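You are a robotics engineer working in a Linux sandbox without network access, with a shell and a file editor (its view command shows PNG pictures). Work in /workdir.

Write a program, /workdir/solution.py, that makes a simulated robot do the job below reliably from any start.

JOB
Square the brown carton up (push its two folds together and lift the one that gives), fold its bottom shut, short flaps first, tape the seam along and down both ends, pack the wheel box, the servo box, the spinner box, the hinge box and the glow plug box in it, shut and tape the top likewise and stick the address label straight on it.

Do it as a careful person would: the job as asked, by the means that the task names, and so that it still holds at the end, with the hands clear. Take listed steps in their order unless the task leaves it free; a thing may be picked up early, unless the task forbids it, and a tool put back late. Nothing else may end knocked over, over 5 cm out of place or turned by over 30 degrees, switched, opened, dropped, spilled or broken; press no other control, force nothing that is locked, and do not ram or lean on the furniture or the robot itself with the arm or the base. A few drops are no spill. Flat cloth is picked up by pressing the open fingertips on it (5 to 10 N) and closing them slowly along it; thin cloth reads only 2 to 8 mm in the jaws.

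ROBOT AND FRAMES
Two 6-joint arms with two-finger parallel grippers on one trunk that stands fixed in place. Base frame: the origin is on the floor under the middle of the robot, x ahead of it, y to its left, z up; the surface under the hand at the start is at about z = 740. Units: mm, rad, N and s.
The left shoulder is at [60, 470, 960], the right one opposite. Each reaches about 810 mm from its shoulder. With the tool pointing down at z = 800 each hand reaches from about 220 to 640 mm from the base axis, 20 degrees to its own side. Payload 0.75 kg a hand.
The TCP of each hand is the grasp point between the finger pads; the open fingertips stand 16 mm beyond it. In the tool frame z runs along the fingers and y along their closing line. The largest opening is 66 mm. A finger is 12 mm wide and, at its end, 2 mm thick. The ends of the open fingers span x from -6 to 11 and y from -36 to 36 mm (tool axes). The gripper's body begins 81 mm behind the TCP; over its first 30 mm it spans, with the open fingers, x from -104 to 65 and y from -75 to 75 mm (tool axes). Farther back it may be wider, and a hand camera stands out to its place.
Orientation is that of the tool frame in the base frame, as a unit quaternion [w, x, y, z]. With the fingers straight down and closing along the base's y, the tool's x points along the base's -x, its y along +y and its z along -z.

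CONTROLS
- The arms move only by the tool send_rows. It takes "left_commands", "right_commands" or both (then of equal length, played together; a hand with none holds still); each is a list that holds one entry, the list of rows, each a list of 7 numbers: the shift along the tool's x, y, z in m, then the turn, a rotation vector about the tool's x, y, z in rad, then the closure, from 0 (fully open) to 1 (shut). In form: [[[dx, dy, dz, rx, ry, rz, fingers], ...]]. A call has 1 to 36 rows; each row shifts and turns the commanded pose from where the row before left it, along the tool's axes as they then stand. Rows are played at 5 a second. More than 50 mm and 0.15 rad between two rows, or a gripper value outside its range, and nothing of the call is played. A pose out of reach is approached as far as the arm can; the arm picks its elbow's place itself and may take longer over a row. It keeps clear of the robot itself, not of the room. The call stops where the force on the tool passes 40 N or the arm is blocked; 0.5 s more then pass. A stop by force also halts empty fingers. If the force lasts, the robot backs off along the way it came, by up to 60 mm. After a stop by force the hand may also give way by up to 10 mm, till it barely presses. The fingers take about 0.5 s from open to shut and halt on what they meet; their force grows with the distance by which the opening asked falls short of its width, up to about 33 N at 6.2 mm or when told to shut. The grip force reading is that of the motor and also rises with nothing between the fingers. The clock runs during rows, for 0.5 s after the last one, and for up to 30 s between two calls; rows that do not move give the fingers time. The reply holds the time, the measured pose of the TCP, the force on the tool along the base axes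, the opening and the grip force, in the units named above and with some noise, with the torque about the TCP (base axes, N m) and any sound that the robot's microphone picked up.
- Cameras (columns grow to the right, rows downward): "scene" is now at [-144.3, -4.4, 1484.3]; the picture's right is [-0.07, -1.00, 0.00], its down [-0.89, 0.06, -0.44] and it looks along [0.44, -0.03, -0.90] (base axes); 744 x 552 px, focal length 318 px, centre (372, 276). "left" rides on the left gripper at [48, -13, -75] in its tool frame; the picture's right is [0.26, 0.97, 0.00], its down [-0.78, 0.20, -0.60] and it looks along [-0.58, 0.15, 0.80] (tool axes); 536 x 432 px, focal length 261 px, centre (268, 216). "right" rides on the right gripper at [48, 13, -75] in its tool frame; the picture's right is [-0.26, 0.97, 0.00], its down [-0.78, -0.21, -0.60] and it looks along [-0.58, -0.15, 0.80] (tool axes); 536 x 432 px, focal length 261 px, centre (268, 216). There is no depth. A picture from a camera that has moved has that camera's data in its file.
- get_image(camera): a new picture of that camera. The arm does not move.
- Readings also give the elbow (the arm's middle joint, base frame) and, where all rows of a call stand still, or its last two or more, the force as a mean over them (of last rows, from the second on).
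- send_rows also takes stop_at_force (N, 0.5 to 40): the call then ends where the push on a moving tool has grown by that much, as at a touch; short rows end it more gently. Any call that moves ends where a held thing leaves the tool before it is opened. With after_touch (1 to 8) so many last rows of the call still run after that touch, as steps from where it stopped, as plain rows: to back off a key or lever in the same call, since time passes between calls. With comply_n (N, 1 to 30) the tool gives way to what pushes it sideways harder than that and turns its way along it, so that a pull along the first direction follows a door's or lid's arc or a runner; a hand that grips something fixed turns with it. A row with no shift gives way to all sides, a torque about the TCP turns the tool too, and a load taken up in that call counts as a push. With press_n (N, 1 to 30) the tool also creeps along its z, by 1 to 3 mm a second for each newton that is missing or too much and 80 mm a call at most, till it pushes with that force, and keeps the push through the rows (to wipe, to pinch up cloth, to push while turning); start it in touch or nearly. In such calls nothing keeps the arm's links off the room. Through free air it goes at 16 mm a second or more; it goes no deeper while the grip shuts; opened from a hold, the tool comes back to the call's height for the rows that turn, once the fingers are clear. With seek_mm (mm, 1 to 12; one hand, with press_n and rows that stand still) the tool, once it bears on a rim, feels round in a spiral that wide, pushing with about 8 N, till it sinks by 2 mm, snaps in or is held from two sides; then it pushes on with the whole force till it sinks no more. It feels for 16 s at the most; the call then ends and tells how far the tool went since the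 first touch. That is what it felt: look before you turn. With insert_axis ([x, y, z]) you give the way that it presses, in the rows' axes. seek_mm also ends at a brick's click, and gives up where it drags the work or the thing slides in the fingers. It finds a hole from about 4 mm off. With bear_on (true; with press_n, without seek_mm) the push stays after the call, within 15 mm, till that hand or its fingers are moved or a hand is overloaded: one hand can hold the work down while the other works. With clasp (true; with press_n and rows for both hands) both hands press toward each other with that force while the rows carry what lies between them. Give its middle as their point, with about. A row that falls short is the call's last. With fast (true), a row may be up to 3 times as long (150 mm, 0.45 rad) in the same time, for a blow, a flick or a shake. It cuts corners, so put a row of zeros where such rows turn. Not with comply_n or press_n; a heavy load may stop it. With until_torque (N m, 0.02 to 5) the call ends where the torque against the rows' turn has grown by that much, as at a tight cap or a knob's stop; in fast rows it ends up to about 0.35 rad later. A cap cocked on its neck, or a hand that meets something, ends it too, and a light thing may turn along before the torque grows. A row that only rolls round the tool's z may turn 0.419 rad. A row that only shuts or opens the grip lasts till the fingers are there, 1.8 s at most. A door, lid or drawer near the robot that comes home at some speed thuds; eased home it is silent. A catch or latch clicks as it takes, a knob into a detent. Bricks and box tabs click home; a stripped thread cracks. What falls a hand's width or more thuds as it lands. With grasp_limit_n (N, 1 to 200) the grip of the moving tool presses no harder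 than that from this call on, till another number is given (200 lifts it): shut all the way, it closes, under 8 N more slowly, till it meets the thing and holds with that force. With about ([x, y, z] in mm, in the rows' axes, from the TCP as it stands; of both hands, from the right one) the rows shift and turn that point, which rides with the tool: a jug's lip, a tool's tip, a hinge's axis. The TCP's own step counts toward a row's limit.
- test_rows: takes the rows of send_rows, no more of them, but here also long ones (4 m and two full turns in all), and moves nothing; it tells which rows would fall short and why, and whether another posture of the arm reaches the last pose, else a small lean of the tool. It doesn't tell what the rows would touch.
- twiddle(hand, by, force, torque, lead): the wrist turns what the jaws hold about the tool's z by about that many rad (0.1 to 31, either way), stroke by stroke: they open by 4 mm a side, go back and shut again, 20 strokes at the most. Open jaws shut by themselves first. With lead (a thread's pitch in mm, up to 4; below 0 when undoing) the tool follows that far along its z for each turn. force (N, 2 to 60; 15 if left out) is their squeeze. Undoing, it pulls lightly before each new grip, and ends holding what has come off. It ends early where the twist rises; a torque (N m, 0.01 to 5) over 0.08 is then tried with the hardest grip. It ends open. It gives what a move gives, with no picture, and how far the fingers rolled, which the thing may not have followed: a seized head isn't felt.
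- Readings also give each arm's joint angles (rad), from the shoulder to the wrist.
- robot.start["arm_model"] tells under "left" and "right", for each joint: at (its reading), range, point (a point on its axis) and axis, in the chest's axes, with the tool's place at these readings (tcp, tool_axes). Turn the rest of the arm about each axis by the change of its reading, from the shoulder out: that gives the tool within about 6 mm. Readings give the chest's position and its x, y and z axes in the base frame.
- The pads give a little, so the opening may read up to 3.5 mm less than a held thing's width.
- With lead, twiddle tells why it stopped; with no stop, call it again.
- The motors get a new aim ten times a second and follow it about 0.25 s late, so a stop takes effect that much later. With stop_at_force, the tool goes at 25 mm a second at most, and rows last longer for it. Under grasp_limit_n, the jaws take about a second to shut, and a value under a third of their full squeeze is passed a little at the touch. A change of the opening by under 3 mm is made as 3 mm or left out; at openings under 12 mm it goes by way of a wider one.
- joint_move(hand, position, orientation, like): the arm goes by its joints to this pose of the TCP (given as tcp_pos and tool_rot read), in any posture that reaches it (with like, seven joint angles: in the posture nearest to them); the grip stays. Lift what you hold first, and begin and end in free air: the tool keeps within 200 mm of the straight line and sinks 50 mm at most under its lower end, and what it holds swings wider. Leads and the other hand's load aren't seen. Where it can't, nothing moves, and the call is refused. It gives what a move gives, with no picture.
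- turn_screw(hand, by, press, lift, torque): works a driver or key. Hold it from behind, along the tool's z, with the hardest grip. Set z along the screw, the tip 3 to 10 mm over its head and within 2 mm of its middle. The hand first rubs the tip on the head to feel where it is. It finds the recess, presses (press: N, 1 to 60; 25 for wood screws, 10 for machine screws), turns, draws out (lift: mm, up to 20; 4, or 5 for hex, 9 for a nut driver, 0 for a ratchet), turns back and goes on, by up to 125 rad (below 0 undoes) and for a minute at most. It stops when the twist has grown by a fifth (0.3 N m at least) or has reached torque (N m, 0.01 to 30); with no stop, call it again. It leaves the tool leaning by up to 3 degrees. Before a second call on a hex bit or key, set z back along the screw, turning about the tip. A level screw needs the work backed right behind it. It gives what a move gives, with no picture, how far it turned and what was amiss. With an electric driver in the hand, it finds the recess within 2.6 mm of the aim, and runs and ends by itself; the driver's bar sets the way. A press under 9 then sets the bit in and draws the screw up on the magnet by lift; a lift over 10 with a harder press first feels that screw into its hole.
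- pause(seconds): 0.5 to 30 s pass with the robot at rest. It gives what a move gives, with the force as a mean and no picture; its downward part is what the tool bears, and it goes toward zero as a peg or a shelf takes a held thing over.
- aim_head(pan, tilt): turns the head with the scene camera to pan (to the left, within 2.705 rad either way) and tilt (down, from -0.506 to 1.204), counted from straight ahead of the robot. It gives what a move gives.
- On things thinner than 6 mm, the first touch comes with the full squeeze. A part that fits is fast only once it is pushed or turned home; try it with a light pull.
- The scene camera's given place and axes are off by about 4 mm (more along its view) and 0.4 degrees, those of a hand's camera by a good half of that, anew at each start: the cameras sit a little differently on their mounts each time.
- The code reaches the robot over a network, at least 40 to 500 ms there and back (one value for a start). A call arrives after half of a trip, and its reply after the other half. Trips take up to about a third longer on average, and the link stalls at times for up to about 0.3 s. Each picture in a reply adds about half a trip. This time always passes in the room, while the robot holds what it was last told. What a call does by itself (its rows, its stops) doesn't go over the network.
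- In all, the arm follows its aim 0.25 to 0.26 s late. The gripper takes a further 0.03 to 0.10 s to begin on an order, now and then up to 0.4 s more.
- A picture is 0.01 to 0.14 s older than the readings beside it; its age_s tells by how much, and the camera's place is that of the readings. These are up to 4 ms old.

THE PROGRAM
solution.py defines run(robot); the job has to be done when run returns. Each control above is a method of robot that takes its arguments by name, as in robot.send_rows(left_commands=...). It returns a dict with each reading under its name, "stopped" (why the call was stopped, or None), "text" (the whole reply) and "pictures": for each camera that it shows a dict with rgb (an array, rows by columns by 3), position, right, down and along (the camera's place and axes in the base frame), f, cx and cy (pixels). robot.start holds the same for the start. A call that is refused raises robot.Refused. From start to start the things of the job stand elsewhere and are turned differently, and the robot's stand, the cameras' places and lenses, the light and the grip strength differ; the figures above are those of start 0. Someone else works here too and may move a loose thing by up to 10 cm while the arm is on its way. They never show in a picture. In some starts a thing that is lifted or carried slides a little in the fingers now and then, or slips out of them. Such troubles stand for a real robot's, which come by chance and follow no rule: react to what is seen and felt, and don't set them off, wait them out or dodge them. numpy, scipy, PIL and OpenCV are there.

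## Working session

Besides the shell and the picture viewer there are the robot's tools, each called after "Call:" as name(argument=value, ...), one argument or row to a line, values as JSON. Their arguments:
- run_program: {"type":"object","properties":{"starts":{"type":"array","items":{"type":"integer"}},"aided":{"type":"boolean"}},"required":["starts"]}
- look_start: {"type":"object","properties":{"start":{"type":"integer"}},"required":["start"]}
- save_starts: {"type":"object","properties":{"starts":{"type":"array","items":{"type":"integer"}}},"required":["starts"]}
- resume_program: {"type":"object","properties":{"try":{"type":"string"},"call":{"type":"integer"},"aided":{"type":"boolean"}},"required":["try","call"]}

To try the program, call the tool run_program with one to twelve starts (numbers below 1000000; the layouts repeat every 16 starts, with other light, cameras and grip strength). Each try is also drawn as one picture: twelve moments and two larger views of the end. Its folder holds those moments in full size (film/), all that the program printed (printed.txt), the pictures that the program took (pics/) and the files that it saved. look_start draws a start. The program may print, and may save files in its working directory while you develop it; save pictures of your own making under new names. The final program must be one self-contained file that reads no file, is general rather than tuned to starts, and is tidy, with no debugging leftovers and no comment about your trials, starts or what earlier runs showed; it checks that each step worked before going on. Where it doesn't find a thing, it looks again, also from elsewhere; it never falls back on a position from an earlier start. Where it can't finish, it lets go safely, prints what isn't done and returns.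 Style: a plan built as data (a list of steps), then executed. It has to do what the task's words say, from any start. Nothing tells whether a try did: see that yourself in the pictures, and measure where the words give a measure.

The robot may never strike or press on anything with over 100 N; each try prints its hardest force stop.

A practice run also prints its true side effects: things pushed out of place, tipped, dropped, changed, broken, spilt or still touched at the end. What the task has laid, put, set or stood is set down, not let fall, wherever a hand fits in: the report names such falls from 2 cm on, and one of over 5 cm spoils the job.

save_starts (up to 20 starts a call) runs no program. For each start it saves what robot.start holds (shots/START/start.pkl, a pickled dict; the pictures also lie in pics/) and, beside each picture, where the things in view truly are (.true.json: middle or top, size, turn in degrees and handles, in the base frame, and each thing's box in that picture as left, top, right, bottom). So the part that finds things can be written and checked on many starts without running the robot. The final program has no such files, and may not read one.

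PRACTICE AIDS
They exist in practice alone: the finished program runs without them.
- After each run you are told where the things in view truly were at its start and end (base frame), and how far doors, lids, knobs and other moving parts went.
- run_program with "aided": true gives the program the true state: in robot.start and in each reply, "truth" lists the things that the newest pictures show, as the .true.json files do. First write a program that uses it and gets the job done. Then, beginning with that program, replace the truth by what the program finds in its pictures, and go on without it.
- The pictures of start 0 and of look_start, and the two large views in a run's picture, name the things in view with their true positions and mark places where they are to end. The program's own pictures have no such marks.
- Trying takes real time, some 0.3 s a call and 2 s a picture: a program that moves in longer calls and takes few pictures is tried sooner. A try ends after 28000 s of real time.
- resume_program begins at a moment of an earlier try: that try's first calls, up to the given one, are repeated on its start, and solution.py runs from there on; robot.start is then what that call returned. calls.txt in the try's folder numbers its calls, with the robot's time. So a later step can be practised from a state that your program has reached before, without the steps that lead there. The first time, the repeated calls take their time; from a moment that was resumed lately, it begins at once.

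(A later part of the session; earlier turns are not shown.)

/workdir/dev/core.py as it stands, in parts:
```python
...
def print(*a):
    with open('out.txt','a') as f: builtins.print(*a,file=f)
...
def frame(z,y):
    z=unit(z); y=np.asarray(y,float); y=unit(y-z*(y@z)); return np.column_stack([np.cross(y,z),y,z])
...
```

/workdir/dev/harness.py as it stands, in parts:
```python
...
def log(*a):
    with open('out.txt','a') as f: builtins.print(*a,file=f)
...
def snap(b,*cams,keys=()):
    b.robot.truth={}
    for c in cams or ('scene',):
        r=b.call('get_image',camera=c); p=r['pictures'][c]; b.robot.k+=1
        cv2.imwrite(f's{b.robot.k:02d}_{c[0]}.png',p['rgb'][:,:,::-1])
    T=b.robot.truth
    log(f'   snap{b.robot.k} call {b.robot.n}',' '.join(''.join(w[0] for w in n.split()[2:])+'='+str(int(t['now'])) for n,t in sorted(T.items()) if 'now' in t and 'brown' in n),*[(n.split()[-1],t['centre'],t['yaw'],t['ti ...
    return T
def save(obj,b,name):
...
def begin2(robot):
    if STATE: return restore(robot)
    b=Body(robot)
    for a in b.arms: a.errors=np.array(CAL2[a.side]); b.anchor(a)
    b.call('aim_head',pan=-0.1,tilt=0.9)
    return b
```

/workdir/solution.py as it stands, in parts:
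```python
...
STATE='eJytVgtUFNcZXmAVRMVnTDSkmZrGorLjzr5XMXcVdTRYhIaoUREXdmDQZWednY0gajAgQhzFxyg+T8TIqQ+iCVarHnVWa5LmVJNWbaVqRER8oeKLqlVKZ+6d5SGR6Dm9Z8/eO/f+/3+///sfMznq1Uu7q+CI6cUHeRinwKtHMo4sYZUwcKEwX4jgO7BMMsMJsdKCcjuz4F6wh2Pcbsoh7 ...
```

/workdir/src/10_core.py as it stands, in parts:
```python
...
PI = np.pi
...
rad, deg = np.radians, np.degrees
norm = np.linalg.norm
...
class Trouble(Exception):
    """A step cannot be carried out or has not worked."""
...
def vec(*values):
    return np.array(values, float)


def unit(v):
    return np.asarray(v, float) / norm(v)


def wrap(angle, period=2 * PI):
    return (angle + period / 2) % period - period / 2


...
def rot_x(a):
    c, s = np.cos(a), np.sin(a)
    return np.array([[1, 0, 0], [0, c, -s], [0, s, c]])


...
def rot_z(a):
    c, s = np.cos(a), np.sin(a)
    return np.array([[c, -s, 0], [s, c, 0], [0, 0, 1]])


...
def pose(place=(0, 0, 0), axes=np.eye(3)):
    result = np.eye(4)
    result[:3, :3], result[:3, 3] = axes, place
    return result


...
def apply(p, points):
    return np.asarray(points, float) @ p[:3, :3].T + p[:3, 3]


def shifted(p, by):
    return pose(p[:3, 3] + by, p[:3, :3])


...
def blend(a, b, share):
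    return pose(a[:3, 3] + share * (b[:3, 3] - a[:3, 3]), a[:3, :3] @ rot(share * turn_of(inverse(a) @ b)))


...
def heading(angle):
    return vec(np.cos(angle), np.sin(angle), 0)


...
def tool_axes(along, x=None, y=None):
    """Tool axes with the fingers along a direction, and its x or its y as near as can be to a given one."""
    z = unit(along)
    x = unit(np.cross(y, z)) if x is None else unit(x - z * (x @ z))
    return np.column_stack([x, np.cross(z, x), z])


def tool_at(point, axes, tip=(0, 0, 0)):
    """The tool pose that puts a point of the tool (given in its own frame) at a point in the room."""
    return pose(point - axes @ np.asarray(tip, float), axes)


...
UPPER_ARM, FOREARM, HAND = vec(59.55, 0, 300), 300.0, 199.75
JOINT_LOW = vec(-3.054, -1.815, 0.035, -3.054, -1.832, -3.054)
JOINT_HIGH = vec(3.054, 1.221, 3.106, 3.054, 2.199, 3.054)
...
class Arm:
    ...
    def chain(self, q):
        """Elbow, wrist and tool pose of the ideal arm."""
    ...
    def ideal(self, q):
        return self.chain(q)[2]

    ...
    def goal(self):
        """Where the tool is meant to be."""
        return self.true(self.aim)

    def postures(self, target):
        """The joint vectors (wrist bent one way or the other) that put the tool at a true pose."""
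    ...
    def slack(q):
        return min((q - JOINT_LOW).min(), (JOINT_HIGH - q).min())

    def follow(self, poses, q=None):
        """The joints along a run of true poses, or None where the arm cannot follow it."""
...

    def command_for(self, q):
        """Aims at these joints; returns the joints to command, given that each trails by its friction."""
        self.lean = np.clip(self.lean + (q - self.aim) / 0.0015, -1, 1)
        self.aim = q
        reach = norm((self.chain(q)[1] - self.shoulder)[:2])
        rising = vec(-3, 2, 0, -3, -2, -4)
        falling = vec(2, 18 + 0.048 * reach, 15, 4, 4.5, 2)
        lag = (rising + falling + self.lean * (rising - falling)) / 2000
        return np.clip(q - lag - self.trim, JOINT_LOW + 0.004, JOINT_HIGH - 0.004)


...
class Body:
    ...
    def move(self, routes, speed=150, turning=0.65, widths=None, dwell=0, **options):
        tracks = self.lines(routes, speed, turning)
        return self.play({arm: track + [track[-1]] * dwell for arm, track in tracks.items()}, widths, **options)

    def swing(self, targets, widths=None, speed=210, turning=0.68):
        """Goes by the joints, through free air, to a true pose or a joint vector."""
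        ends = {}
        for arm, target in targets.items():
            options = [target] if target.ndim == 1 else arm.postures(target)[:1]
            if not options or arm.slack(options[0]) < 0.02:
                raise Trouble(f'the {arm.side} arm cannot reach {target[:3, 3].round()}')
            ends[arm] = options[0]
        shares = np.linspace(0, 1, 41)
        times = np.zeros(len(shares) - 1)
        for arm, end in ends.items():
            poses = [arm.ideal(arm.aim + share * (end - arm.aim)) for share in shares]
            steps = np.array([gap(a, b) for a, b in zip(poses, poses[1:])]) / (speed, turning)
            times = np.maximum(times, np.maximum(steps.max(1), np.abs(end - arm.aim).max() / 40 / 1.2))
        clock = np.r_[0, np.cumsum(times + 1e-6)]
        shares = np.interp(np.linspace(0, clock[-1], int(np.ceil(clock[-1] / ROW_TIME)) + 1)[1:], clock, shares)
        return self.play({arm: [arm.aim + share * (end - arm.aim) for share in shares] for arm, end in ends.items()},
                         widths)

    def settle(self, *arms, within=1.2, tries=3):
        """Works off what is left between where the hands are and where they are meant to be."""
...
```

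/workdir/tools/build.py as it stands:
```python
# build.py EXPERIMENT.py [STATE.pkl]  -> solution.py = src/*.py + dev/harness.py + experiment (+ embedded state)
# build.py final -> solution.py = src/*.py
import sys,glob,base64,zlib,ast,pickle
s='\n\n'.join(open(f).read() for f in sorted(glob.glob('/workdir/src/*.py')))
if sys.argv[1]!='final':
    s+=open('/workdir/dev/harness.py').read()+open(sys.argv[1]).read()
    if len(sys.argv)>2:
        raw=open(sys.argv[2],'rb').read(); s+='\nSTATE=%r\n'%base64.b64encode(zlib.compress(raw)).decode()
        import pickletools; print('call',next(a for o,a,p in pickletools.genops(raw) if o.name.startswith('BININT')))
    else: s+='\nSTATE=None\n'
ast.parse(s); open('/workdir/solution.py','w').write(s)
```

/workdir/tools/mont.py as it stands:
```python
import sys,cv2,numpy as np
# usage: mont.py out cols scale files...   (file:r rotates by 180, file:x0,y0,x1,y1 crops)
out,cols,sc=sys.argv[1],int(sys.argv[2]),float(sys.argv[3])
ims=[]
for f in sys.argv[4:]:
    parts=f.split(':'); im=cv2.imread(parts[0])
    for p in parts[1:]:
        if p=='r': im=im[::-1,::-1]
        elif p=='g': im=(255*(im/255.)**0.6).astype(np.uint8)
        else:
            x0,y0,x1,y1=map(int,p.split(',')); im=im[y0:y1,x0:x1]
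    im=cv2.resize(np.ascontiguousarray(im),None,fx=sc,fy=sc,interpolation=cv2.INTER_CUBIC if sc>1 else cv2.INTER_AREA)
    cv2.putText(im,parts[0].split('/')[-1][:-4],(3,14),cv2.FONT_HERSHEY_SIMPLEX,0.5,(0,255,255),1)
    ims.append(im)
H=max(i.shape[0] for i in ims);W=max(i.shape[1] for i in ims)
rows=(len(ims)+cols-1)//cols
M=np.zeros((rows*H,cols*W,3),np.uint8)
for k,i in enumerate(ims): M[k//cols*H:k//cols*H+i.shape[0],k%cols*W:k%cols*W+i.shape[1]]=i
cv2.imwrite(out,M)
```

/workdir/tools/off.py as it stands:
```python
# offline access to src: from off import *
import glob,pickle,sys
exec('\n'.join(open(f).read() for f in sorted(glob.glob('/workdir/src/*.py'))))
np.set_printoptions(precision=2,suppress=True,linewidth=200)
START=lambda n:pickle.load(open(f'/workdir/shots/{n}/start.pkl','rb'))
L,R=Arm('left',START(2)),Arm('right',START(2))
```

```bash
cd /workdir && cat > tools/geo.py <<'E'
# rough point-cloud model for offline clearance studies
from off import *
from scipy.spatial import cKDTree
def grid(x,y,z,s=14):
    a=[np.linspace(p,q,max(2,int(abs(q-p)/s)+1)) for p,q in (x,y,z)]
    return np.stack(np.meshgrid(*a),-1).reshape(-1,3)
def hand_pts(w=0,skip=0):
    P=[grid((-30,35),(-75,75),(-81,-111)),grid((-109,-55),(-25,25),(-84,-140)),grid((30,65),(-25,25),(-70,-100)),grid((-35,35),(-30,30),(-111,-225))]
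    for d in np.arange(skip,99,8):
        for s in(1,-1):
            P.append(grid((-6-.25*d,11+.2*d),(s*w/2,s*(w/2+2+min(.44*d,32))),(17-d,17-d)))
    return np.vstack(P)
def gun_pts():
    a=np.linspace(0,2*PI,24); P=[grid((-60,60),(-11,11),(-16,16))]
    for w in(-25,0,25):
        P.append(np.c_[126+53*np.cos(a),27+53*np.sin(a),0*a+w]); P.append(np.c_[236+11*np.cos(a),-34+11*np.sin(a),0*a+w])
        P.append(np.linspace((178,22,w),(228,-42,w),6))
    P+= [np.linspace((50,-12,-29),(243,-40,-29),14),np.linspace((50,35,-29),(150,35,-29),8),np.linspace((150,35,-29),(245,-28,-29),8)]
    return np.vstack(P)
def links(arm,q):
    e,w,_=arm.chain(q); return np.vstack([np.linspace(arm.shoulder,e,14),np.linspace(e,w,14)])
def room(P,mat):
    d={'bench':P[:,2].min()-740}
    d['plat']=np.maximum(P[:,0]-178,P[:,2]-833).min()
    d['leaf']=np.max([(mat[0]+145+.45*(P[:,2]-740)-P[:,0])*.91,abs(P[:,1]-mat[1]-20)-210,P[:,2]-1030],0).min()
    d['feed']=np.max([abs(P[:,0]-mat[0]-150)-78,abs(P[:,1]-mat[1]+290)-60,P[:,2]-816],0).min()
    return d
def dist(A,B): return cKDTree(A).query(B)[0].min()
MATS=[(365,-185),(415,-85),(465,-35),(415,-135),(365,-135),(465,-185),(415,-35),(365,-35),(515,-135),(515,-85),(515,15),(465,15)]
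E
cat > dev/r1.py <<'E'
import sys; sys.path.insert(0,'/workdir/tools')
from geo import *
def grasp(g,flip):
    return tool_at(vec(40,0,-19),tool_axes((np.sin(rad(g)),0,-np.cos(rad(g))),y=Y*flip),(0,0,17))
def gun(p,t,lean):
    return tool_at(p,np.column_stack([-Z,-t,np.cross(Z,t)])@rot_z(rad(lean)),(236,-34,0))
def path(c,phi,top,l1,l2,lm=30):
    t=heading(rad(phi)); C=vec(*c,top)
    return [gun(C+s*t+z*Z,t,l) for s,z,l in [(-135,-55,l1),(-124,-55,l1),(-124,0,l1),(-113,11,l1),(-60,11,lm),(0,11,lm),(60,11,lm),(113,11,l2),(124,0,l2),(124,-55,l2),(124,-55,l2-25)]]
if __name__=='__main__':
  GP=gun_pts(); HP=hand_pts(22)
  for l1,l2 in((0,58),(-15,75)):
   for g in (45,25):
    print('lean',l1,l2,'g',g)
    for mat in MATS:
        row=[]
        for phi in (105,120,135,150,165,180):
            ok=[]
            for dy in (-100,-50,0,50,100):
              for dx in (-20,-45):
                c=(mat[0]+dx,mat[1]+dy); good=True
                for top in (920,848):
                    P=path(c,phi,top,l1,l2); T=[p@grasp(g,1) for p in P]; best=-1
                    for q in R.postures(T[0]):
                        tr=R.follow(T,q)
                        if tr: best=max(best,min(min(R.slack(k) for k in tr),(590-max(norm(R.chain(k)[1]-R.shoulder) for k in tr))/100+.08))
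                    if best<.08: good=False; break
                    d=room(np.vstack([apply(p,GP) for p in P]+[apply(p,HP) for p in T]),mat)
                    if min(d.values())<8: good=False; break
                if good: ok.append(dy); break
            row.append(''.join('x' if dy in ok else '.' for dy in (-100,-50,0,50,100)))
        print('  ',mat,*row)
E
python3 dev/r1.py
```

```text
lean 0 58 g 45
   (365, -185) ..... ..... ..... ..... ..... .....
   (415, -85) ..... ..... ..... ..... ..... .....
   (465, -35) ..... ..... ..... ..... ..... .....
   (415, -135) ..... ..... ..... ..... ..... .....
   (365, -135) ..... ..... ..... ..... ..... .....
   (465, -185) ..... ..... ..... ..... ..... .....
   (415, -35) ..... ..... ..... ..... ..... .....
   (365, -35) ..... ..... ..... ..... ..... .....
   (515, -135) ..... ..... ..... ..... ..... .....
   (515, -85) ..... ..... ..... ..... ..... .....
   (515, 15) ..... ..... ..... ..... ..... .....
   (465, 15) ..... ..... ..... ..... ..... .....
lean 0 58 g 25
   (365, -185) ..... xx... .xxxx ..... ..... .....
   (415, -85) ..... ..... xxx.. ..... x.... .xxx.
   (465, -35) ..... ..... x.... ..... x.... .....
   (415, -135) ..... xx... xxxx. ..... xx... ..xxx
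   (365, -135) ..... x.... xxxx. ..... ..... .....
   (465, -185) x.... xxx.. ..xx. x.... .xxx. .....
   (415, -35) ..... ..... xx... ..... ..... xxx..
   (365, -35) ..... ..... xx... ..... ..... .....
   (515, -135) ..... xx... ..... ..... x.x.. .....
   (515, -85) ..... x.... ..... ..... .x... .....
   (515, 15) ..... ..... ..... ..... ..... .....
   (465, 15) ..... ..... ..... ..... ..... .....
lean -15 75 g 45
   (365, -185) ..... ..... ..... ..... ..... .....
   (415, -85) ..... ..... ..... ..... ..... .....
   (465, -35) ..... ..... ..... ..... ..... .....
   (415, -135) ..... ..... ..... ..... ..... .....
   (365, -135) ..... ..... ..... ..... ..... .....
   (465, -185) ..... ..... ..... ..... ..... .....
   (415, -35) ..... ..... ..... ..... ..... .....
   (365, -35) ..... ..... ..... ..... ..... .....
   (515, -135) ..... ..... ..... ..... ..... .....
   (515, -85) ..... ..... ..... ..... ..... .....
   (515, 15) ..... ..... ..... ..... ..... .....
   (465, 15) ..... ..... ..... ..... ..... .....
lean -15 75 g 25
   (365, -185) ..... ..... ..... ..... ..... .....
   (415, -85) ..... ..... ..... ..... ..... .....
   (465, -35) ..... ..... ..... ..... ..... .....
   (415, -135) ..... ..... ..... ..... ..... .....
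   (365, -135) ..... ..... ..... ..... ..... .....
   (465, -185) x.... ..... ..... ..... ..... .....
   (415, -35) ..... ..... ..... ..... ..... .....
   (365, -35) ..... ..... ..... ..... ..... .....
   (515, -135) ..... .x... ..... ..... ..... .....
   (515, -85) ..... ..... ..... ..... ..... .....
   (515, 15) ..... ..... ..... ..... ..... .....
   (465, 15) ..... ..... ..... ..... ..... .....
```

```bash
cd /workdir && cat > dev/r2.py <<'E'
exec(open('/workdir/dev/r1.py').read().split("if __name__")[0])
JOINT_LOW[:]=-9; JOINT_HIGH[:]=9
for g,phi,c in ((45,135,(395,-135)),(45,180,(395,-135)),(25,150,(395,-135)),(0,135,(395,-135))):
  for top in (920,848):
    P=path(c,phi,top,0,58); T=[p@grasp(g,1) for p in P]
    print(g,phi,top)
    for i in (0,3,5,7,9,10):
        q=R.postures(T[i]); print('   ',i,q[0] if q else None,round(norm(T[i][:3,3]-HAND*T[i][:3,2]-R.shoulder)))
E
python3 dev/r2.py
```

```text
45 135 920
    0 [0.32 0.08 1.63 0.47 0.76 2.45] 457
    3 [0.38 0.04 1.46 0.36 0.94 2.63] 489
    5 [ 1.19  0.03  1.56 -0.79  1.02 -2.71] 470
    7 [ 1.64  0.6   1.06 -1.19  1.52 -2.64] 550
    9 [ 1.66  0.69  1.14 -1.2   1.48 -2.49] 540
    10 [ 1.48  0.31  1.43 -0.95  1.17 -2.4 ] 494
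45 135 848
    0 [0.32 0.13 1.8  0.63 0.57 2.25] 421
    3 [0.38 0.05 1.69 0.44 0.72 2.5 ] 446
    5 [ 1.19  0.07  1.76 -0.92  0.86 -2.49] 429
    7 [ 1.64  0.66  1.21 -1.2   1.45 -2.45] 530
    9 [ 1.66  0.78  1.22 -1.22  1.42 -2.32] 528
    10 [ 1.48  0.38  1.58 -1.04  1.05 -2.2 ] 467
45 180 920
    0 [0.38 0.79 0.49 0.72 1.52 2.04] 599
    3 None 613
    5 [ 0.81 -0.27  1.89  0.38  0.67  1.97] 401
    7 [ 1.84 -0.43  2.38 -1.38  0.9  -2.53] 279
    9 [ 1.89 -0.27  2.51 -1.58  0.92 -2.16] 243
    10 [ 1.33 -0.47  2.3  -0.51  0.44  3.02] 299
45 180 848
    0 [0.38 0.72 0.86 0.75 1.3  1.84] 572
    3 [0.39 0.63 0.8  0.72 1.4  1.95] 578
    5 [ 0.81 -0.23  2.1   0.56  0.45  1.76] 352
    7 [ 1.84 -0.27  2.53 -1.63  0.88 -2.13] 237
    9 [ 1.89 -0.02  2.61 -1.83  0.96 -1.74] 217
    10 [ 1.33 -0.36  2.48 -1.13  0.23 -2.61] 252
25 150 920
    0 [0.24 0.2  1.67 1.25 0.76 1.58] 448
    3 [0.28 0.11 1.58 1.07 0.8  1.86] 467
    5 [ 1.02 -0.23  2.04 -0.9   0.24 -2.75] 367
    7 [ 1.7   0.1   1.96 -1.61  0.99 -2.19] 385
    9 [ 1.73  0.24  2.02 -1.72  1.03 -1.95] 371
    10 [ 1.48 -0.06  2.11 -1.6   0.63 -1.87] 350
25 150 848
    0 [0.24 0.29 1.8  1.49 0.72 1.27] 422
    3 [0.28 0.16 1.75 1.29 0.71 1.55] 431
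    5 [ 1.02 -0.15  2.2  -2.08  0.21 -1.54] 325
    7 [ 1.7   0.24  2.05 -1.76  1.02 -1.92] 363
    9 [ 1.73  0.42  2.06 -1.84  1.08 -1.71] 361
    10 [ 1.48  0.09  2.22 -1.93  0.68 -1.46] 322
0 135 920
    0 [0.24 0.11 2.15 2.37 0.85 0.57] 339
    3 [ 0.3  -0.05  2.09  2.27  0.66  0.75] 355
    5 [ 1.03 -0.12  2.2  -2.67  0.56 -0.93] 325
    7 [ 1.54  0.26  1.92 -2.11  0.93 -1.79] 394
    9 [ 1.56  0.42  1.94 -2.19  1.04 -1.62] 389
    10 [ 1.42  0.19  2.09 -2.3   0.91 -1.18] 353
0 135 848
    0 [0.24 0.3  2.21 2.49 1.04 0.37] 325
    3 [0.3  0.09 2.2  2.46 0.85 0.49] 327
    5 [ 1.03  0.04  2.31 -2.8   0.81 -0.76] 297
    7 [ 1.54  0.41  1.98 -2.23  1.05 -1.58] 381
    9 [ 1.56  0.6   1.94 -2.27  1.16 -1.46] 389
    10 [ 1.42  0.37  2.14 -2.4   1.07 -0.99] 343
```

```bash
cd /workdir && sed -i 's/grasp(g,1) for p in P\]; best/grasp(g,-1) for p in P]; best/; s/for g in (45,25)/for g in (30,10)/; s/(105,120,135,150,165,180)/(90,105,120,135,150,165,180)/' dev/r1.py && python3 dev/r1.py
```

```text
lean 0 58 g 30
   (365, -185) x.... xx... xxxx. xxxxx ..... ..... .....
   (415, -85) ..... ..... xx... xxx.. xxxxx xxxxx xxx..
   (465, -35) ..... ..... x.... xx... xxxx. xxx.. .....
   (415, -135) ..... x.... xxx.. xxxx. xxxxx xxxxx .xxx.
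   (365, -135) ..... x.... xxx.. xxxx. ..... ..... .....
   (465, -185) ..... xx... xxxx. xxxxx xxxxx xxxxx .....
   (415, -35) ..... ..... x.... xx... xxxx. xxxx. xx...
   (365, -35) ..... ..... x.... xx... ..... ..... .....
   (515, -135) ..... x.... xx... xxxx. xxxxx xx... .....
   (515, -85) ..... ..... x.... xxx.. xxxx. x.... .....
   (515, 15) ..... ..... ..... x.... xx... ..... .....
   (465, 15) ..... ..... ..... x.... xxx.. xx... .....
lean 0 58 g 10
   (365, -185) xx... xxxx. xxxxx xxxxx ..... ..... .....
   (415, -85) ..... x.... xxx.. xxxxx xxxxx xxxxx .xxxx
   (465, -35) ..... ..... xx... xxxx. xxxxx xxxxx xx...
   (415, -135) x.... xx... xxxx. xxxxx xxxxx xxxxx ..xxx
   (365, -135) x.... xxx.. xxxx. xxxxx ..... ..... .....
   (465, -185) xx... xxx.. xxxxx xxxxx xxxxx .xxxx ..xxx
   (415, -35) ..... ..... xx... xxxx. xxxxx xxxxx xxxx.
   (365, -35) ..... x.... xx... xxxx. ..... ..... .....
   (515, -135) ..... xx... xxxx. xxxxx xxxxx xxxxx .....
   (515, -85) ..... x.... xxx.. xxxxx xxxxx xxxx. .....
   (515, 15) ..... ..... x.... xxx.. xxxx. xx... .....
   (465, 15) ..... ..... x.... xxx.. xxxxx xxxx. x....
lean -15 75 g 30
   (365, -185) ..... ..... ..... ..... ..... ..... .....
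   (415, -85) ..... ..... ..... ..... ..... ..... .....
   (465, -35) ..... ..... ..... ..... ..... ..... .....
   (415, -135) ..... ..... ..... ..... ..... ..... .....
   (365, -135) ..... ..... ..... ..... ..... ..... .....
   (465, -185) ..... x.... ..... ..... ..... ..... .....
   (415, -35) ..... ..... ..... ..... ..... ..... .....
   (365, -35) ..... ..... ..... ..... ..... ..... .....
   (515, -135) ..... ..... .x... ..... ..... ..... .....
   (515, -85) ..... ..... ..... ..... ..... ..... .....
   (515, 15) ..... ..... ..... ..... ..... ..... .....
   (465, 15) ..... ..... ..... ..... ..... ..... .....
lean -15 75 g 10
   (365, -185) x.... ..... ..... ..... ..... ..... .....
   (415, -85) ..... ..... ..... ..... ..... ..... .....
   (465, -35) ..... ..... ..... ..... ..... ..... .....
   (415, -135) ..... x.... ..... ..... ..... ..... .....
   (365, -135) ..... ..... ..... ..... ..... ..... .....
   (465, -185) x.... xx... ..... ..... ..... ..... .....
   (415, -35) ..... ..... ..... ..... ..... ..... .....
   (365, -35) ..... ..... ..... ..... ..... ..... .....
   (515, -135) ..... x.... .xx.. ..... ..... ..... .....
   (515, -85) ..... ..... .x... ..... ..... ..... .....
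   (515, 15) ..... ..... ..... ..... ..... ..... .....
   (465, 15) ..... ..... ..... ..... ..... ..... .....
```

```bash
cd /workdir
cat > dev/e10.py <<'E'
def parts(T):
    for n,t in T.items():
        if n.startswith('brown') and 'inside' not in n: log('      ',n[13:] or 'front',t['centre'],t.get('yaw'),t.get('tilt'),t.get('now',''))
def experiment(robot):
    b=begin2(robot); L,R=b.arms
    F=pose((420,-120,0))
    def tip(arm,y,z,t): return F@tool_at(vec(0,y,z),tool_axes((0,arm.sign*np.sin(rad(t)),-np.cos(rad(t))),x=-X),(0,2*arm.sign,17))
    b.swing({L:tip(L,232,800,36),R:tip(R,-162,800,40)},widths={L:0,R:0})
    b.move({L:tip(L,226,744,36),R:tip(R,-157,749,40)},speed=60); b.settle(L,R)
    b.move({L:[tip(L,220,744,36),tip(L,202,744,36)],R:[tip(R,-150,749,40),tip(R,-132,749,40)]},speed=20)
    def both(a,press):
        C=vec(0,743.5)+150*vec(-np.cos(rad(a)),np.sin(rad(a))); d=unit(vec(220,743.5)-C)
        return tip(L,220-press,744,np.interp(a,(80,105),(36,42))),tip(R,*(C+press*d),40)
    def go(steps,**k):
        p=[both(*s) for s in steps]; b.move({L:[a for a,_ in p],R:[c for _,c in p]},**k)
    go([(9,18),(17,16)],speed=30)
    go([(25,10),(35,5),(45,3),(60,2),(75,2),(90,2),(105,2)],speed=80); snap(b)
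    go([(90,2),(75,1),(60,0),(45,-10)],speed=80)
    b.move({L:shifted(L.goal,vec(0,20,90)),R:shifted(R.goal,vec(0,-40,40))})
    parts(snap(b))
    save(b,b,'open')
E
python3 tools/build.py dev/e10.py
```

```text
(no output)
```

Call:
run_program(
  starts=[2],
  aided=true,
)

```text
start 2: the program ran to its end; ended at 25 s after 15 calls; force stops 0; side effects: none; picture: runs/026_start2/film.png
truly, at the start (base frame, mm): brown carton middle [420.0, -10.0, 742.0], turned -90.0 degrees; wheel box middle [407.0, 209.0, 753.0], turned 68.0 degrees; brown carton inside top [375.0, -10.0, 818.0], turned -90.0 degrees; servo box middle [318.0, 365.0, 755.0], turned -176.0 degrees; spinner box middle [278.0, 212.0, 760.0], turned 89.0 degrees; hinge box middle [498.0, 342.0, 750.0], turned -34.0 degrees; glow plug box middle [283.0, 283.0, 751.0], turned 179.0 degrees; address label middle [555.0, -375.0, 815.0], turned -90.0 degrees; brown carton front bottom flap middle [331.0, -10.0, 742.0], turned to 0.0 degrees (shut 90.0, open 0.0); brown carton left bottom flap middle [335.0, 25.0, 748.0], turned to 0.0 degrees (shut 90.0, open 0.0); brown carton back bottom flap middle [331.0, -160.0, 751.0], turned to 0.0 degrees (shut 90.0, open 0.0); brown carton left wall middle [420.0, 25.0, 748.0], turned to 2.0 degrees (shut 90.0, open 0.0); brown carton back wall middle [420.0, -160.0, 751.0], turned to 178.0 degrees (shut 90.0, open 0.0); brown carton left top flap middle [505.0, 25.0, 748.0], turned to 0.0 degrees (shut 90.0, open 0.0); brown carton front top flap middle [509.0, -10.0, 742.0], turned to 0.0 degrees (shut 90.0, open 0.0); brown carton back top flap middle [509.0, -160.0, 751.0], turned to 0.0 degrees (shut 90.0, open 0.0)
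truly, at the end (base frame, mm): brown carton middle [425.0, -16.0, 742.0], turned -91.0 degrees; wheel box middle [408.0, 208.0, 753.0], turned 69.0 degrees; servo box middle [318.0, 365.0, 755.0], turned -176.0 degrees; spinner box middle [278.0, 212.0, 760.0], turned 89.0 degrees; hinge box middle [498.0, 342.0, 750.0], turned -34.0 degrees; glow plug box middle [283.0, 283.0, 751.0], turned 179.0 degrees; address label middle [555.0, -375.0, 815.0], turned -90.0 degrees; brown carton left wall middle [426.0, 45.0, 801.0], turned to 48.2 degrees (shut 90.0, open 0.0); brown carton left bottom flap middle [341.0, 48.0, 801.0], turned to -0.0 degrees (shut 90.0, open 0.0); brown carton left top flap middle [511.0, 43.0, 801.0], turned to -0.0 degrees (shut 90.0, open 0.0); brown carton right wall middle [420.0, -177.0, 798.0], turned to 48.2 degrees (shut 90.0, open 0.0); brown carton right bottom flap middle [336.0, -175.0, 798.0], turned to -0.0 degrees (shut 90.0, open 0.0); brown carton back wall middle [422.0, -116.0, 857.0], turned to 131.8 degrees (shut 90.0, open 0.0); brown carton back top flap middle [511.0, -118.0, 857.0], turned to -0.0 degrees (shut 90.0, open 0.0); brown carton back bottom flap middle [333.0, -114.0, 857.0], turned to -0.0 degrees (shut 90.0, open 0.0); brown carton front bottom flap middle [336.0, -14.0, 742.0], turned to 0.1 degrees (shut 90.0, open 0.0)
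truly, parts that move: brown carton front bottom flap turns from 90 (shut) to 0 (open) degrees: 0 at the start, 0 to 0.1 on the way, 0.1 at the end; brown carton left bottom flap turns from 90 (shut) to 0 (open) degrees: 0 at the start, 0 to 0 on the way, -0 at the end; brown carton back bottom flap turns from 90 (shut) to 0 (open) degrees: 0 at the start, 0 to 0 on the way, -0 at the end; brown carton left wall turns from 90 (shut) to 0 (open) degrees: 2 at the start, 2 to 134.7 on the way, 48.2 at the end; brown carton back wall turns from 90 (shut) to 0 (open) degrees: 178 at the start, 45.3 to 178 on the way, 131.8 at the end; brown carton left top flap turns from 90 (shut) to 0 (open) degrees: 0 at the start, 0 to 0 on the way, -0 at the end; brown carton front top flap turns from 90 (shut) to 0 (open) degrees: 0 at the start, 0 to 0.1 on the way, 0.1 at the end; brown carton back top flap turns from 90 (shut) to 0 (open) degrees: 0 at the start, 0 to 0 on the way, -0 at the end
```

```bash
cd /workdir && D=$(tools/last) && cat $D/out.txt && python3 tools/mont.py v/a.png 2 2 $(for f in $D/s0[1-9]_s.png; do echo $f:g:200,150,560,400; done)
```

```text
  4     6s l goal [420. 124. 813.] err [ 0.2  0.3 -2.1] 0.1 F [1.  0.  2.3] w 0.0 g 25.8 
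  4     6s r goal [ 420. -294.  812.] err [ 4.2 -0.1 -1.3] 0.2 F [1.8 0.1 2. ] w 0.0 g 25.4 
  5     8s l goal [420. 118. 757.] err [0.5 0.4 1.3] 0.3 F [-4.4  3.3  2.6] w 0.0 g 25.3 
  5     8s r goal [ 420. -289.  761.] err [ 1.9 -0.7 -0.8] 0.3 F [-4.1 -1.9  3.2] w 0.0 g 26.2 
  6     9s l goal [420. 118. 757.] err [ 0.3 -0.7 -0.8] 0.3 F [ 1.7 -0.4  1.6] w 0.0 g 24.8 
  6     9s r goal [ 420. -289.  761.] err [ 0.   0.8 -0.9] 0.5 F [ 5.7  0.6 -4.7] w 0.0 g 25.8 
  7    10s r goal [ 420. -289.  761.] err [1.5 1.  0.8] 0.3 F [-1.2 -0.7 -5. ] w 0.0 g 25.7 
  8    11s l goal [420. 118. 757.] err [-0.9 -0.2 -1.3] 0.2 F [ 5.  -3.3 -4.7] w 0.0 g 25.4 
  8    11s r goal [ 420. -289.  761.] err [2.1 0.3 1.4] 0.3 F [-1.6 -0.2 -4.2] w 0.0 g 25.3 
  9    13s l goal [420.  94. 757.] err [ 9.2 15.3 -1.2] 1.0 F [-11.8  26.8  15.1] w 0.0 g 25.4 
  9    13s r goal [ 420. -264.  761.] err [  6.6 -17.7  -0.3] 1.6 F [ -9.2 -24.4  12.7] w 0.0 g 25.8 
 10    16s l goal [420.  96. 757.] err [10.5 13.1 -1.2] 1.2 F [ 4.1 12.6  5.6] w 0.0 g 25.5 
 10    16s r goal [ 420. -260.  797.] err [  6.6 -17.3  -1.5] 2.2 F [  5.5 -16.4  -2.8] w 0.0 g 25.8 
 11    20s l goal [420. 111. 755.] err [7.2 2.3 5.3] 2.0 F [-3.8  9.3 18.3] w 0.0 g 25.5 
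 11    20s r goal [420. -92. 899.] err [ 2.8 -7.2 -3.1] 0.9 F [ -5.9 -11.    0.8] w 0.0 g 25.7 
   snap1 call 12 bbf=0 bw=45 lbf=0 ltf=0 lw=134 rbf=0 rtf=0 rw=134 ('carton', [421.0, -71.0, 773.0], -91.0, 7)
 13    23s l goal [420. 122. 757.] err [ 0.6 -0.9 -3.5] 0.2 F [ 5.4 -3.6 -5.5] w 0.0 g 25.5 
 13    23s r goal [ 420. -248.  864.] err [0.  1.9 1.9] 0.3 F [0.5 1.1 2.1] w 0.0 g 25.8 
 14    25s l goal [420. 142. 847.] err [ 0.3  0.4 -2.1] 0.4 F [ 5.4 -3.5 -3.7] w 0.0 g 25.8 
 14    25s r goal [ 420. -288.  904.] err [0.4 3.8 0.8] 0.3 F [-0.1  0.5 -4.5] w 0.0 g 25.8 
   snap2 call 15 bbf=0 btf=0 bw=131 fbf=0 lbf=0 ltf=0 lw=48 rbf=0 ('carton', [425.0, -16.0, 742.0], -91.0, 0)
       front [425.0, -16.0, 742.0] -91.0 0 
       left wall [426.0, 45.0, 801.0] None None 48.2
       left bottom flap [341.0, 48.0, 801.0] None None -0.0
       left top flap [511.0, 43.0, 801.0] None None -0.0
       right bottom flap [336.0, -175.0, 798.0] None None -0.0
       back wall [422.0, -116.0, 857.0] None None 131.8
       back top flap [511.0, -118.0, 857.0] None None -0.0
       back bottom flap [333.0, -114.0, 857.0] None None -0.0
       front bottom flap [336.0, -14.0, 742.0] None None 0.1
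== saved open at call 15 t 25.0
```

View /workdir/v/a.png

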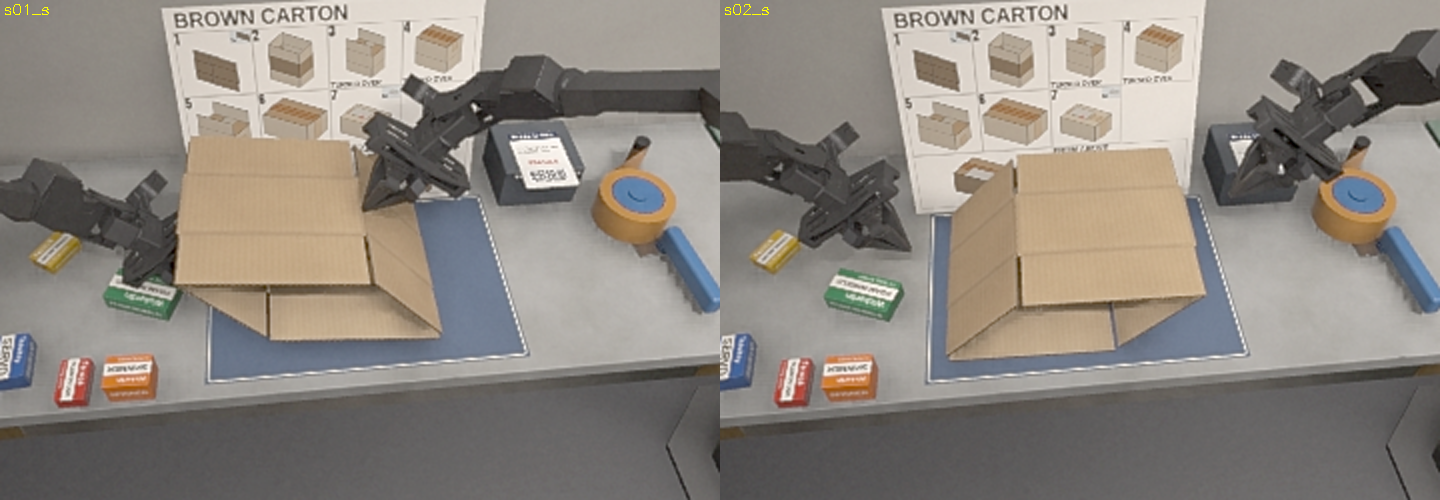

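```bash
cd /workdir
cat > dev/lib1.py <<'E'
def parts(T):
    for n,t in T.items():
        if n.startswith('brown') and 'inside' not in n: log('      ',n[13:] or 'front',t['centre'],t.get('yaw'),t.get('tilt'),t.get('now',''))
LONG,WIDE,CARD=220.,150.,3.5
def corner(skew): return vec(LONG/2+WIDE/2*np.cos(skew),-WIDE/2*np.sin(skew),0)
def cradle(arm,frame,skew,width,swivel,pivot=0,squeeze=0,level=0,flip=1):
    """both fingertips on the walls that meet at a fold"""
    s=-arm.sign
    d1,d2=-s*X,s*vec(-np.cos(skew),np.sin(skew),0)
    along=s*vec(-np.cos(swivel),np.sin(swivel),0)
    point=s*corner(skew)-CARD/np.sin(skew/2)*unit(d1+d2)
    a,c=width*np.cos(skew-swivel)/np.sin(skew),width*np.cos(swivel)/np.sin(skew)
    mid=point+(a*d1+c*d2)/2-squeeze*unit(s*corner(skew))+level*Z
    axes=tool_axes(along*np.cos(pivot)+Z*np.sin(pivot),x=flip*Z)
    edge=2.5-8.5*np.clip(flip*pivot/.2,-1,1)*-1
    return frame@tool_at(mid,axes,(edge,0,17))
E
cat dev/lib1.py > dev/e11.py; cat >> dev/e11.py <<'E'
def experiment(robot):
    b=begin2(robot); L,R=b.arms
    F=pose((420,-120,0))
    def tip(arm,y,z,t): return F@tool_at(vec(0,y,z),tool_axes((0,arm.sign*np.sin(rad(t)),-np.cos(rad(t))),x=X),(0,2*arm.sign,17))
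    def near(arm,p): return min(arm.postures(p),key=lambda q:abs(q[3:]).sum())
    log(L.postures(tip(L,232,800,31)),R.postures(tip(R,-162,800,40)))
    b.swing({L:tip(L,232,800,31),R:tip(R,-162,800,40)},widths={L:0,R:0})
    b.move({L:tip(L,226,744,31),R:tip(R,-157,749,40)},speed=60); b.settle(L,R,tries=1)
    b.move({L:[tip(L,220,744,31),tip(L,202,744,31)],R:[tip(R,-150,749,40),tip(R,-132,749,40)]},speed=20)
    def both(a,press,sh):
        C=vec(-sh,743.5)+150*vec(-np.cos(rad(a)),np.sin(rad(a))); d=unit(vec(220-sh,743.5)-C)
        return tip(L,220-sh-press,744,np.interp(a,(60,90),(31,40))),tip(R,*(C+press*d),40)
    def go(steps,**k):
        p=[both(*s) for s in steps]; b.move({L:[a for a,_ in p],R:[c for _,c in p]},**k)
    go([(9,18,0),(17,16,0)],speed=30)
    go([(25,10,0),(35,5,10),(45,3,25),(60,2,50),(75,2,70),(90,2,70)],speed=80); snap(b)
    go([(75,1,70),(60,0,70),(45,-3,70),(33,-12,70)],speed=80)
    b.move({L:shifted(L.goal,vec(0,20,70)),R:shifted(R.goal,vec(0,-20,20))})
    parts(snap(b))
    save(b,b,'open')
E
python3 tools/build.py dev/e11.py
```

```text
(no output)
```

Call:
run_program(
  starts=[2],
  aided=true,
)

```text
start 2: the program ran to its end; ended at 3 s after 3 calls; force stops 0; side effects: none; picture: runs/027_start2/film.png
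truly, at the start (base frame, mm): brown carton middle [420.0, -10.0, 742.0], turned -90.0 degrees; wheel box middle [407.0, 209.0, 753.0], turned 68.0 degrees; brown carton inside top [375.0, -10.0, 818.0], turned -90.0 degrees; servo box middle [318.0, 365.0, 755.0], turned -176.0 degrees; spinner box middle [278.0, 212.0, 760.0], turned 89.0 degrees; hinge box middle [498.0, 342.0, 750.0], turned -34.0 degrees; glow plug box middle [283.0, 283.0, 751.0], turned 179.0 degrees; address label middle [555.0, -375.0, 815.0], turned -90.0 degrees; brown carton front bottom flap middle [331.0, -10.0, 742.0], turned to 0.0 degrees (shut 90.0, open 0.0); brown carton left bottom flap middle [335.0, 25.0, 748.0], turned to 0.0 degrees (shut 90.0, open 0.0); brown carton back bottom flap middle [331.0, -160.0, 751.0], turned to 0.0 degrees (shut 90.0, open 0.0); brown carton left wall middle [420.0, 25.0, 748.0], turned to 2.0 degrees (shut 90.0, open 0.0); brown carton back wall middle [420.0, -160.0, 751.0], turned to 178.0 degrees (shut 90.0, open 0.0); brown carton left top flap middle [505.0, 25.0, 748.0], turned to 0.0 degrees (shut 90.0, open 0.0); brown carton front top flap middle [509.0, -10.0, 742.0], turned to 0.0 degrees (shut 90.0, open 0.0); brown carton back top flap middle [509.0, -160.0, 751.0], turned to 0.0 degrees (shut 90.0, open 0.0)
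truly, at the end (base frame, mm): brown carton middle [420.0, -10.0, 742.0], turned -90.0 degrees; wheel box middle [407.0, 209.0, 753.0], turned 68.0 degrees; brown carton inside top [375.0, -10.0, 818.0], turned -90.0 degrees; servo box middle [318.0, 365.0, 755.0], turned -176.0 degrees; spinner box middle [278.0, 212.0, 760.0], turned 89.0 degrees; hinge box middle [498.0, 342.0, 750.0], turned -34.0 degrees; glow plug box middle [283.0, 283.0, 751.0], turned 179.0 degrees; address label middle [555.0, -375.0, 815.0], turned -90.0 degrees; brown carton front bottom flap middle [331.0, -10.0, 742.0], turned to 0.0 degrees (shut 90.0, open 0.0); brown carton left bottom flap middle [335.0, 25.0, 748.0], turned to 0.0 degrees (shut 90.0, open 0.0); brown carton back bottom flap middle [331.0, -160.0, 751.0], turned to 0.0 degrees (shut 90.0, open 0.0); brown carton left wall middle [420.0, 25.0, 748.0], turned to 2.0 degrees (shut 90.0, open 0.0); brown carton back wall middle [420.0, -160.0, 751.0], turned to 178.0 degrees (shut 90.0, open 0.0); brown carton left top flap middle [505.0, 25.0, 748.0], turned to 0.0 degrees (shut 90.0, open 0.0); brown carton front top flap middle [509.0, -10.0, 742.0], turned to 0.0 degrees (shut 90.0, open 0.0); brown carton back top flap middle [509.0, -160.0, 751.0], turned to 0.0 degrees (shut 90.0, open 0.0)
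truly, parts that move: brown carton front bottom flap turns from 90 (shut) to 0 (open) degrees: 0 at the start, 0 to 0 on the way, 0 at the end; brown carton left bottom flap turns from 90 (shut) to 0 (open) degrees: 0 at the start, 0 to 0 on the way, 0 at the end; brown carton back bottom flap turns from 90 (shut) to 0 (open) degrees: 0 at the start, 0 to 0 on the way, 0 at the end; brown carton left wall turns from 90 (shut) to 0 (open) degrees: 2 at the start, 2 to 2 on the way, 2 at the end; brown carton back wall turns from 90 (shut) to 0 (open) degrees: 178 at the start, 178 to 178 on the way, 178 at the end; brown carton left top flap turns from 90 (shut) to 0 (open) degrees: 0 at the start, 0 to 0 on the way, 0 at the end; brown carton front top flap turns from 90 (shut) to 0 (open) degrees: 0 at the start, 0 to 0 on the way, 0 at the end; brown carton back top flap turns from 90 (shut) to 0 (open) degrees: 0 at the start, 0 to 0 on the way, 0 at the end
```

```bash
cd /workdir && D=$(tools/last) && cat $D/out.txt && python3 tools/mont.py v/a.png 2 1.6 $(for f in $D/s0[1-9]_s.png; do echo $f:g:200,150,560,400; done)
```

```text
[array([ 0.6,  0.6,  1.7,  0.8,  0.7, -3.1]), array([ 0.6,  0.6,  1.7, -2.3, -0.7,  0.1])] [array([0.1, 0.5, 2. , 1. , 0.9, 2.5]), array([ 0.1,  0.5,  2. , -2.1, -0.8, -0.7])]
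Traceback (most recent call last):
  File "solution.py", line 396, in run
    try: experiment(Spy(robot))
         ~~~~~~~~~~^^^^^^^^^^^^
  File "solution.py", line 427, in experiment
    b.swing({L:tip(L,232,800,31),R:tip(R,-162,800,40)},widths={L:0,R:0})
    ~~~~~~~^^^^^^^^^^^^^^^^^^^^^^^^^^^^^^^^^^^^^^^^^^^^^^^^^^^^^^^^^^^^^
  File "solution.py", line 311, in swing
    raise Trouble(f'the {arm.side} arm cannot reach {target[:3, 3].round()}')
<run_path>.Trouble: the left arm cannot reach [420. 119. 816.]
[ WARN:0@0.006] global loadsave.cpp:275 findDecoder imread_('/workdir/runs/027_start2/s0[1-9]_s.png'): can't open/read file: check file path/integrity
Traceback (most recent call last):
  File "/workdir/tools/mont.py", line 9, in <module>
    elif p=='g': im=(255*(im/255.)**0.6).astype(np.uint8)
                          ~~^~~~~
TypeError: unsupported operand type(s) for /: 'NoneType' and 'float'
```

View /workdir/v/a.png

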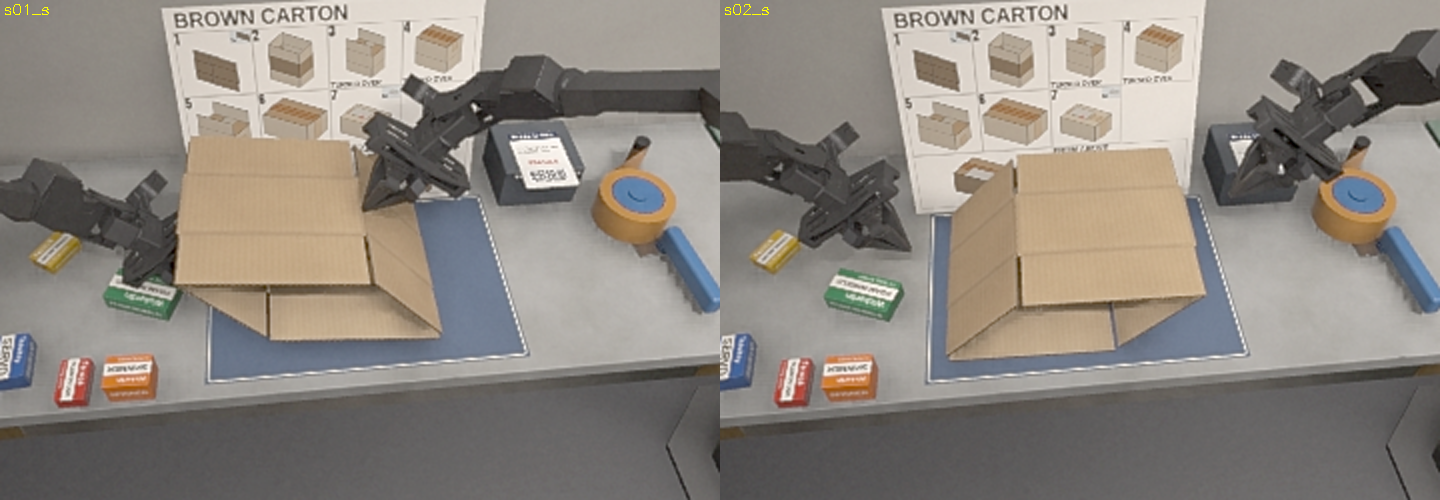

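```bash
cd /workdir && python3 - <<'E'
s=open('src/10_core.py').read()
s=s.replace('''    def command_for(self, q):''','''    def posture_for(self, poses):
        """The joints at the first pose from which the arm follows the whole run most easily, or None."""
        dense = poses[:1] + [blend(a, b, k / 4) for a, b in zip(poses, poses[1:]) for k in range(1, 5)]
        best, least = None, np.inf
        for q in self.postures(poses[0]):
            track = self.follow(dense, wrap(q))
            if track:
                cost = np.abs(track[0] - self.aim).sum() + 20 * max(0, 0.25 - min(map(self.slack, track)))
                if cost < least:
                    best, least = track[0], cost
        return best

    def command_for(self, q):''')
s=s.replace('''        """Goes by the joints, through free air, to a true pose or a joint vector."""
        ends = {}
        for arm, target in targets.items():
            options = [target] if target.ndim == 1 else arm.postures(target)[:1]
            if not options or arm.slack(options[0]) < 0.02:
                raise Trouble(f'the {arm.side} arm cannot reach {target[:3, 3].round()}')
            ends[arm] = options[0]
''','''        """Goes by the joints, through free air, to a joint vector or to the first of a run of true poses."""
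        ends = {}
        for arm, target in targets.items():
            ends[arm] = arm.posture_for(target) if isinstance(target, list) else target
            if ends[arm] is None:
                raise Trouble(f'the {arm.side} arm cannot follow a path from {target[0][:3, 3].round()}')
''')
open('src/10_core.py','w').write(s)
E
cat > tools/dry.py <<'E'
# dry.py [STATE.pkl]: kinematic dry run of solution.py (experiment) with clearance report
import sys,pickle,os,numpy as np
sys.path.insert(0,'/workdir/tools'); os.chdir('/tmp')
import geo
G={'__name__':'sol'}; exec(open('/workdir/solution.py').read(),G)
MAT=eval(os.environ.get('MAT','(415,-85)'))
G['log']=lambda *a:print(*a); G['DRY']=True
G['snap']=lambda *a,**k:{}; G['save']=lambda *a:print('save',a[2])
def play(self,tracks,widths=None,**o):
    n=max(len(t) for t in tracks.values()); worst={}
    for i in range(n):
        for a,t in tracks.items():
            q=t[min(i,len(t)-1)]; worst['step']=min(worst.get('step',9),-abs(q-a.aim).max()); a.aim=a.joints=q; a.read_pose=a.ideal(q)
            w=(widths or {}).get(a)
            if w is not None: a.width=float(np.broadcast_to(w,n)[i])
            worst[a.side[0]+'slack']=min(worst.get(a.side[0]+'slack',9),a.slack(q))
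            worst[a.side[0]+'q5']=min(worst.get(a.side[0]+'q5',9),abs(q[4]))
        P={a:G['apply'](a.goal,geo.hand_pts(a.width,skip=48)) for a in self.arms}
        if G.get('HELD') is not None: P[self.right]=np.vstack([P[self.right],G['apply'](self.right.goal@G['HELD'],geo.gun_pts())])
        for a in tracks:
            for k,v in geo.room(P[a],MAT).items(): worst[a.side[0]+k]=min(worst.get(a.side[0]+k,999),v)
        K={a:geo.links(a,a.aim) for a in self.arms}; l,r=self.arms
        worst['arms']=min(worst.get('arms',999),geo.dist(P[l],P[r]),geo.dist(P[l],K[r])-35,geo.dist(K[l],P[r])-35,geo.dist(K[l],K[r])-70)
    lim=lambda k:.2 if 'slack' in k else .25 if 'q5' in k else -.35 if k=='step' else 50 if k=='lbench' else 20
    play.t+=n*.2+.7
    print('%4.0fs'%play.t,n,*[f'{a.side[0]}{a.goal[:3,3].round()}' for a in tracks],{k:round(float(v),2) for k,v in worst.items() if v<lim(k)} or '')
play.t=0
G['Body'].play=play; G['Body'].anchor=lambda *a:None; G['Body'].call=lambda s,*a,**k:s.reply
class Rb: start=geo.START(2); Refused=Exception; n=0; t=0
G['experiment'](Rb())
E
sed -i 's/b.swing({L:tip(L,232,800,31),R:tip(R,-162,800,40)}/b.swing({L:[tip(L,232,800,31)],R:[tip(R,-162,800,40)]}/; /log(L.postures/d; /def near/d' dev/e11.py
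python3 - <<'E'
s=open('/workdir/dev/e11.py').read()
s+='''    if not globals().get('DRY'): return
    x0,yB,th=425,-190,rad(38)
    def lying(skew,rock):
        F=pose((x0,yB,743.5),rot_x(rock)@np.column_stack([Y,Z,X]))
        return F@pose((110-75*np.cos(skew),75*np.sin(skew),0))
    r=lambda rock,sq=0,w=36:cradle(R,lying(th,rad(rock)),th,w,th-rad(18-min(rock,18)),squeeze=sq)
    l=lambda sq=0,w=36:cradle(L,lying(th,rad(20)),th,w,0,squeeze=sq)
    b.move({R:shifted(r(0,w=50),-70*r(0)[:3,2])},widths={R:50,L:50}); b.move({R:r(0)},speed=60,widths={R:36})
    b.move({R:[r(10),r(20)],L:[L.goal,shifted(l(),-60*l()[:3,2])]},speed=60)
    b.move({L:l()},speed=60)
'''
open('/workdir/dev/e11.py','w').write(s)
E
python3 tools/build.py dev/e11.py && python3 tools/dry.py
```

```text
   6s 26 l[420. 119. 816.] r[ 420. -291.  814.] {'lq5': 0.02}
   8s 5 l[420. 113. 760.] r[ 420. -286.  763.] {'lbench': 34.27, 'rfeed': 2.0}
  10s 7 l[420.  89. 760.] r[ 420. -261.  763.] {'lbench': 34.27, 'rfeed': 2.0}
  12s 7 l[420.  91. 760.] r[ 420. -257.  800.] {'lbench': 34.27, 'rfeed': 2.0}
  15s 13 l[420.  37. 758.] r[ 420. -198.  907.] {'rslack': 0.11, 'lbench': 27.19}
  18s 12 l[420.  49. 760.] r[ 420. -337.  842.] {'rslack': 0.14, 'lbench': 28.41}
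  20s 3 l[420.  69. 830.] r[ 420. -357.  862.] 
save open
  21s 4 r[ 422. -331.  846.] 
  23s 5 r[ 423. -285.  828.] {'rfeed': 12.7}
  25s 8 r[ 422. -310.  798.] l[423.  50. 846.] {'rbench': 11.5, 'rfeed': -0.5}
  27s 5 l[422.  -6. 826.] {'lbench': 43.13}
```

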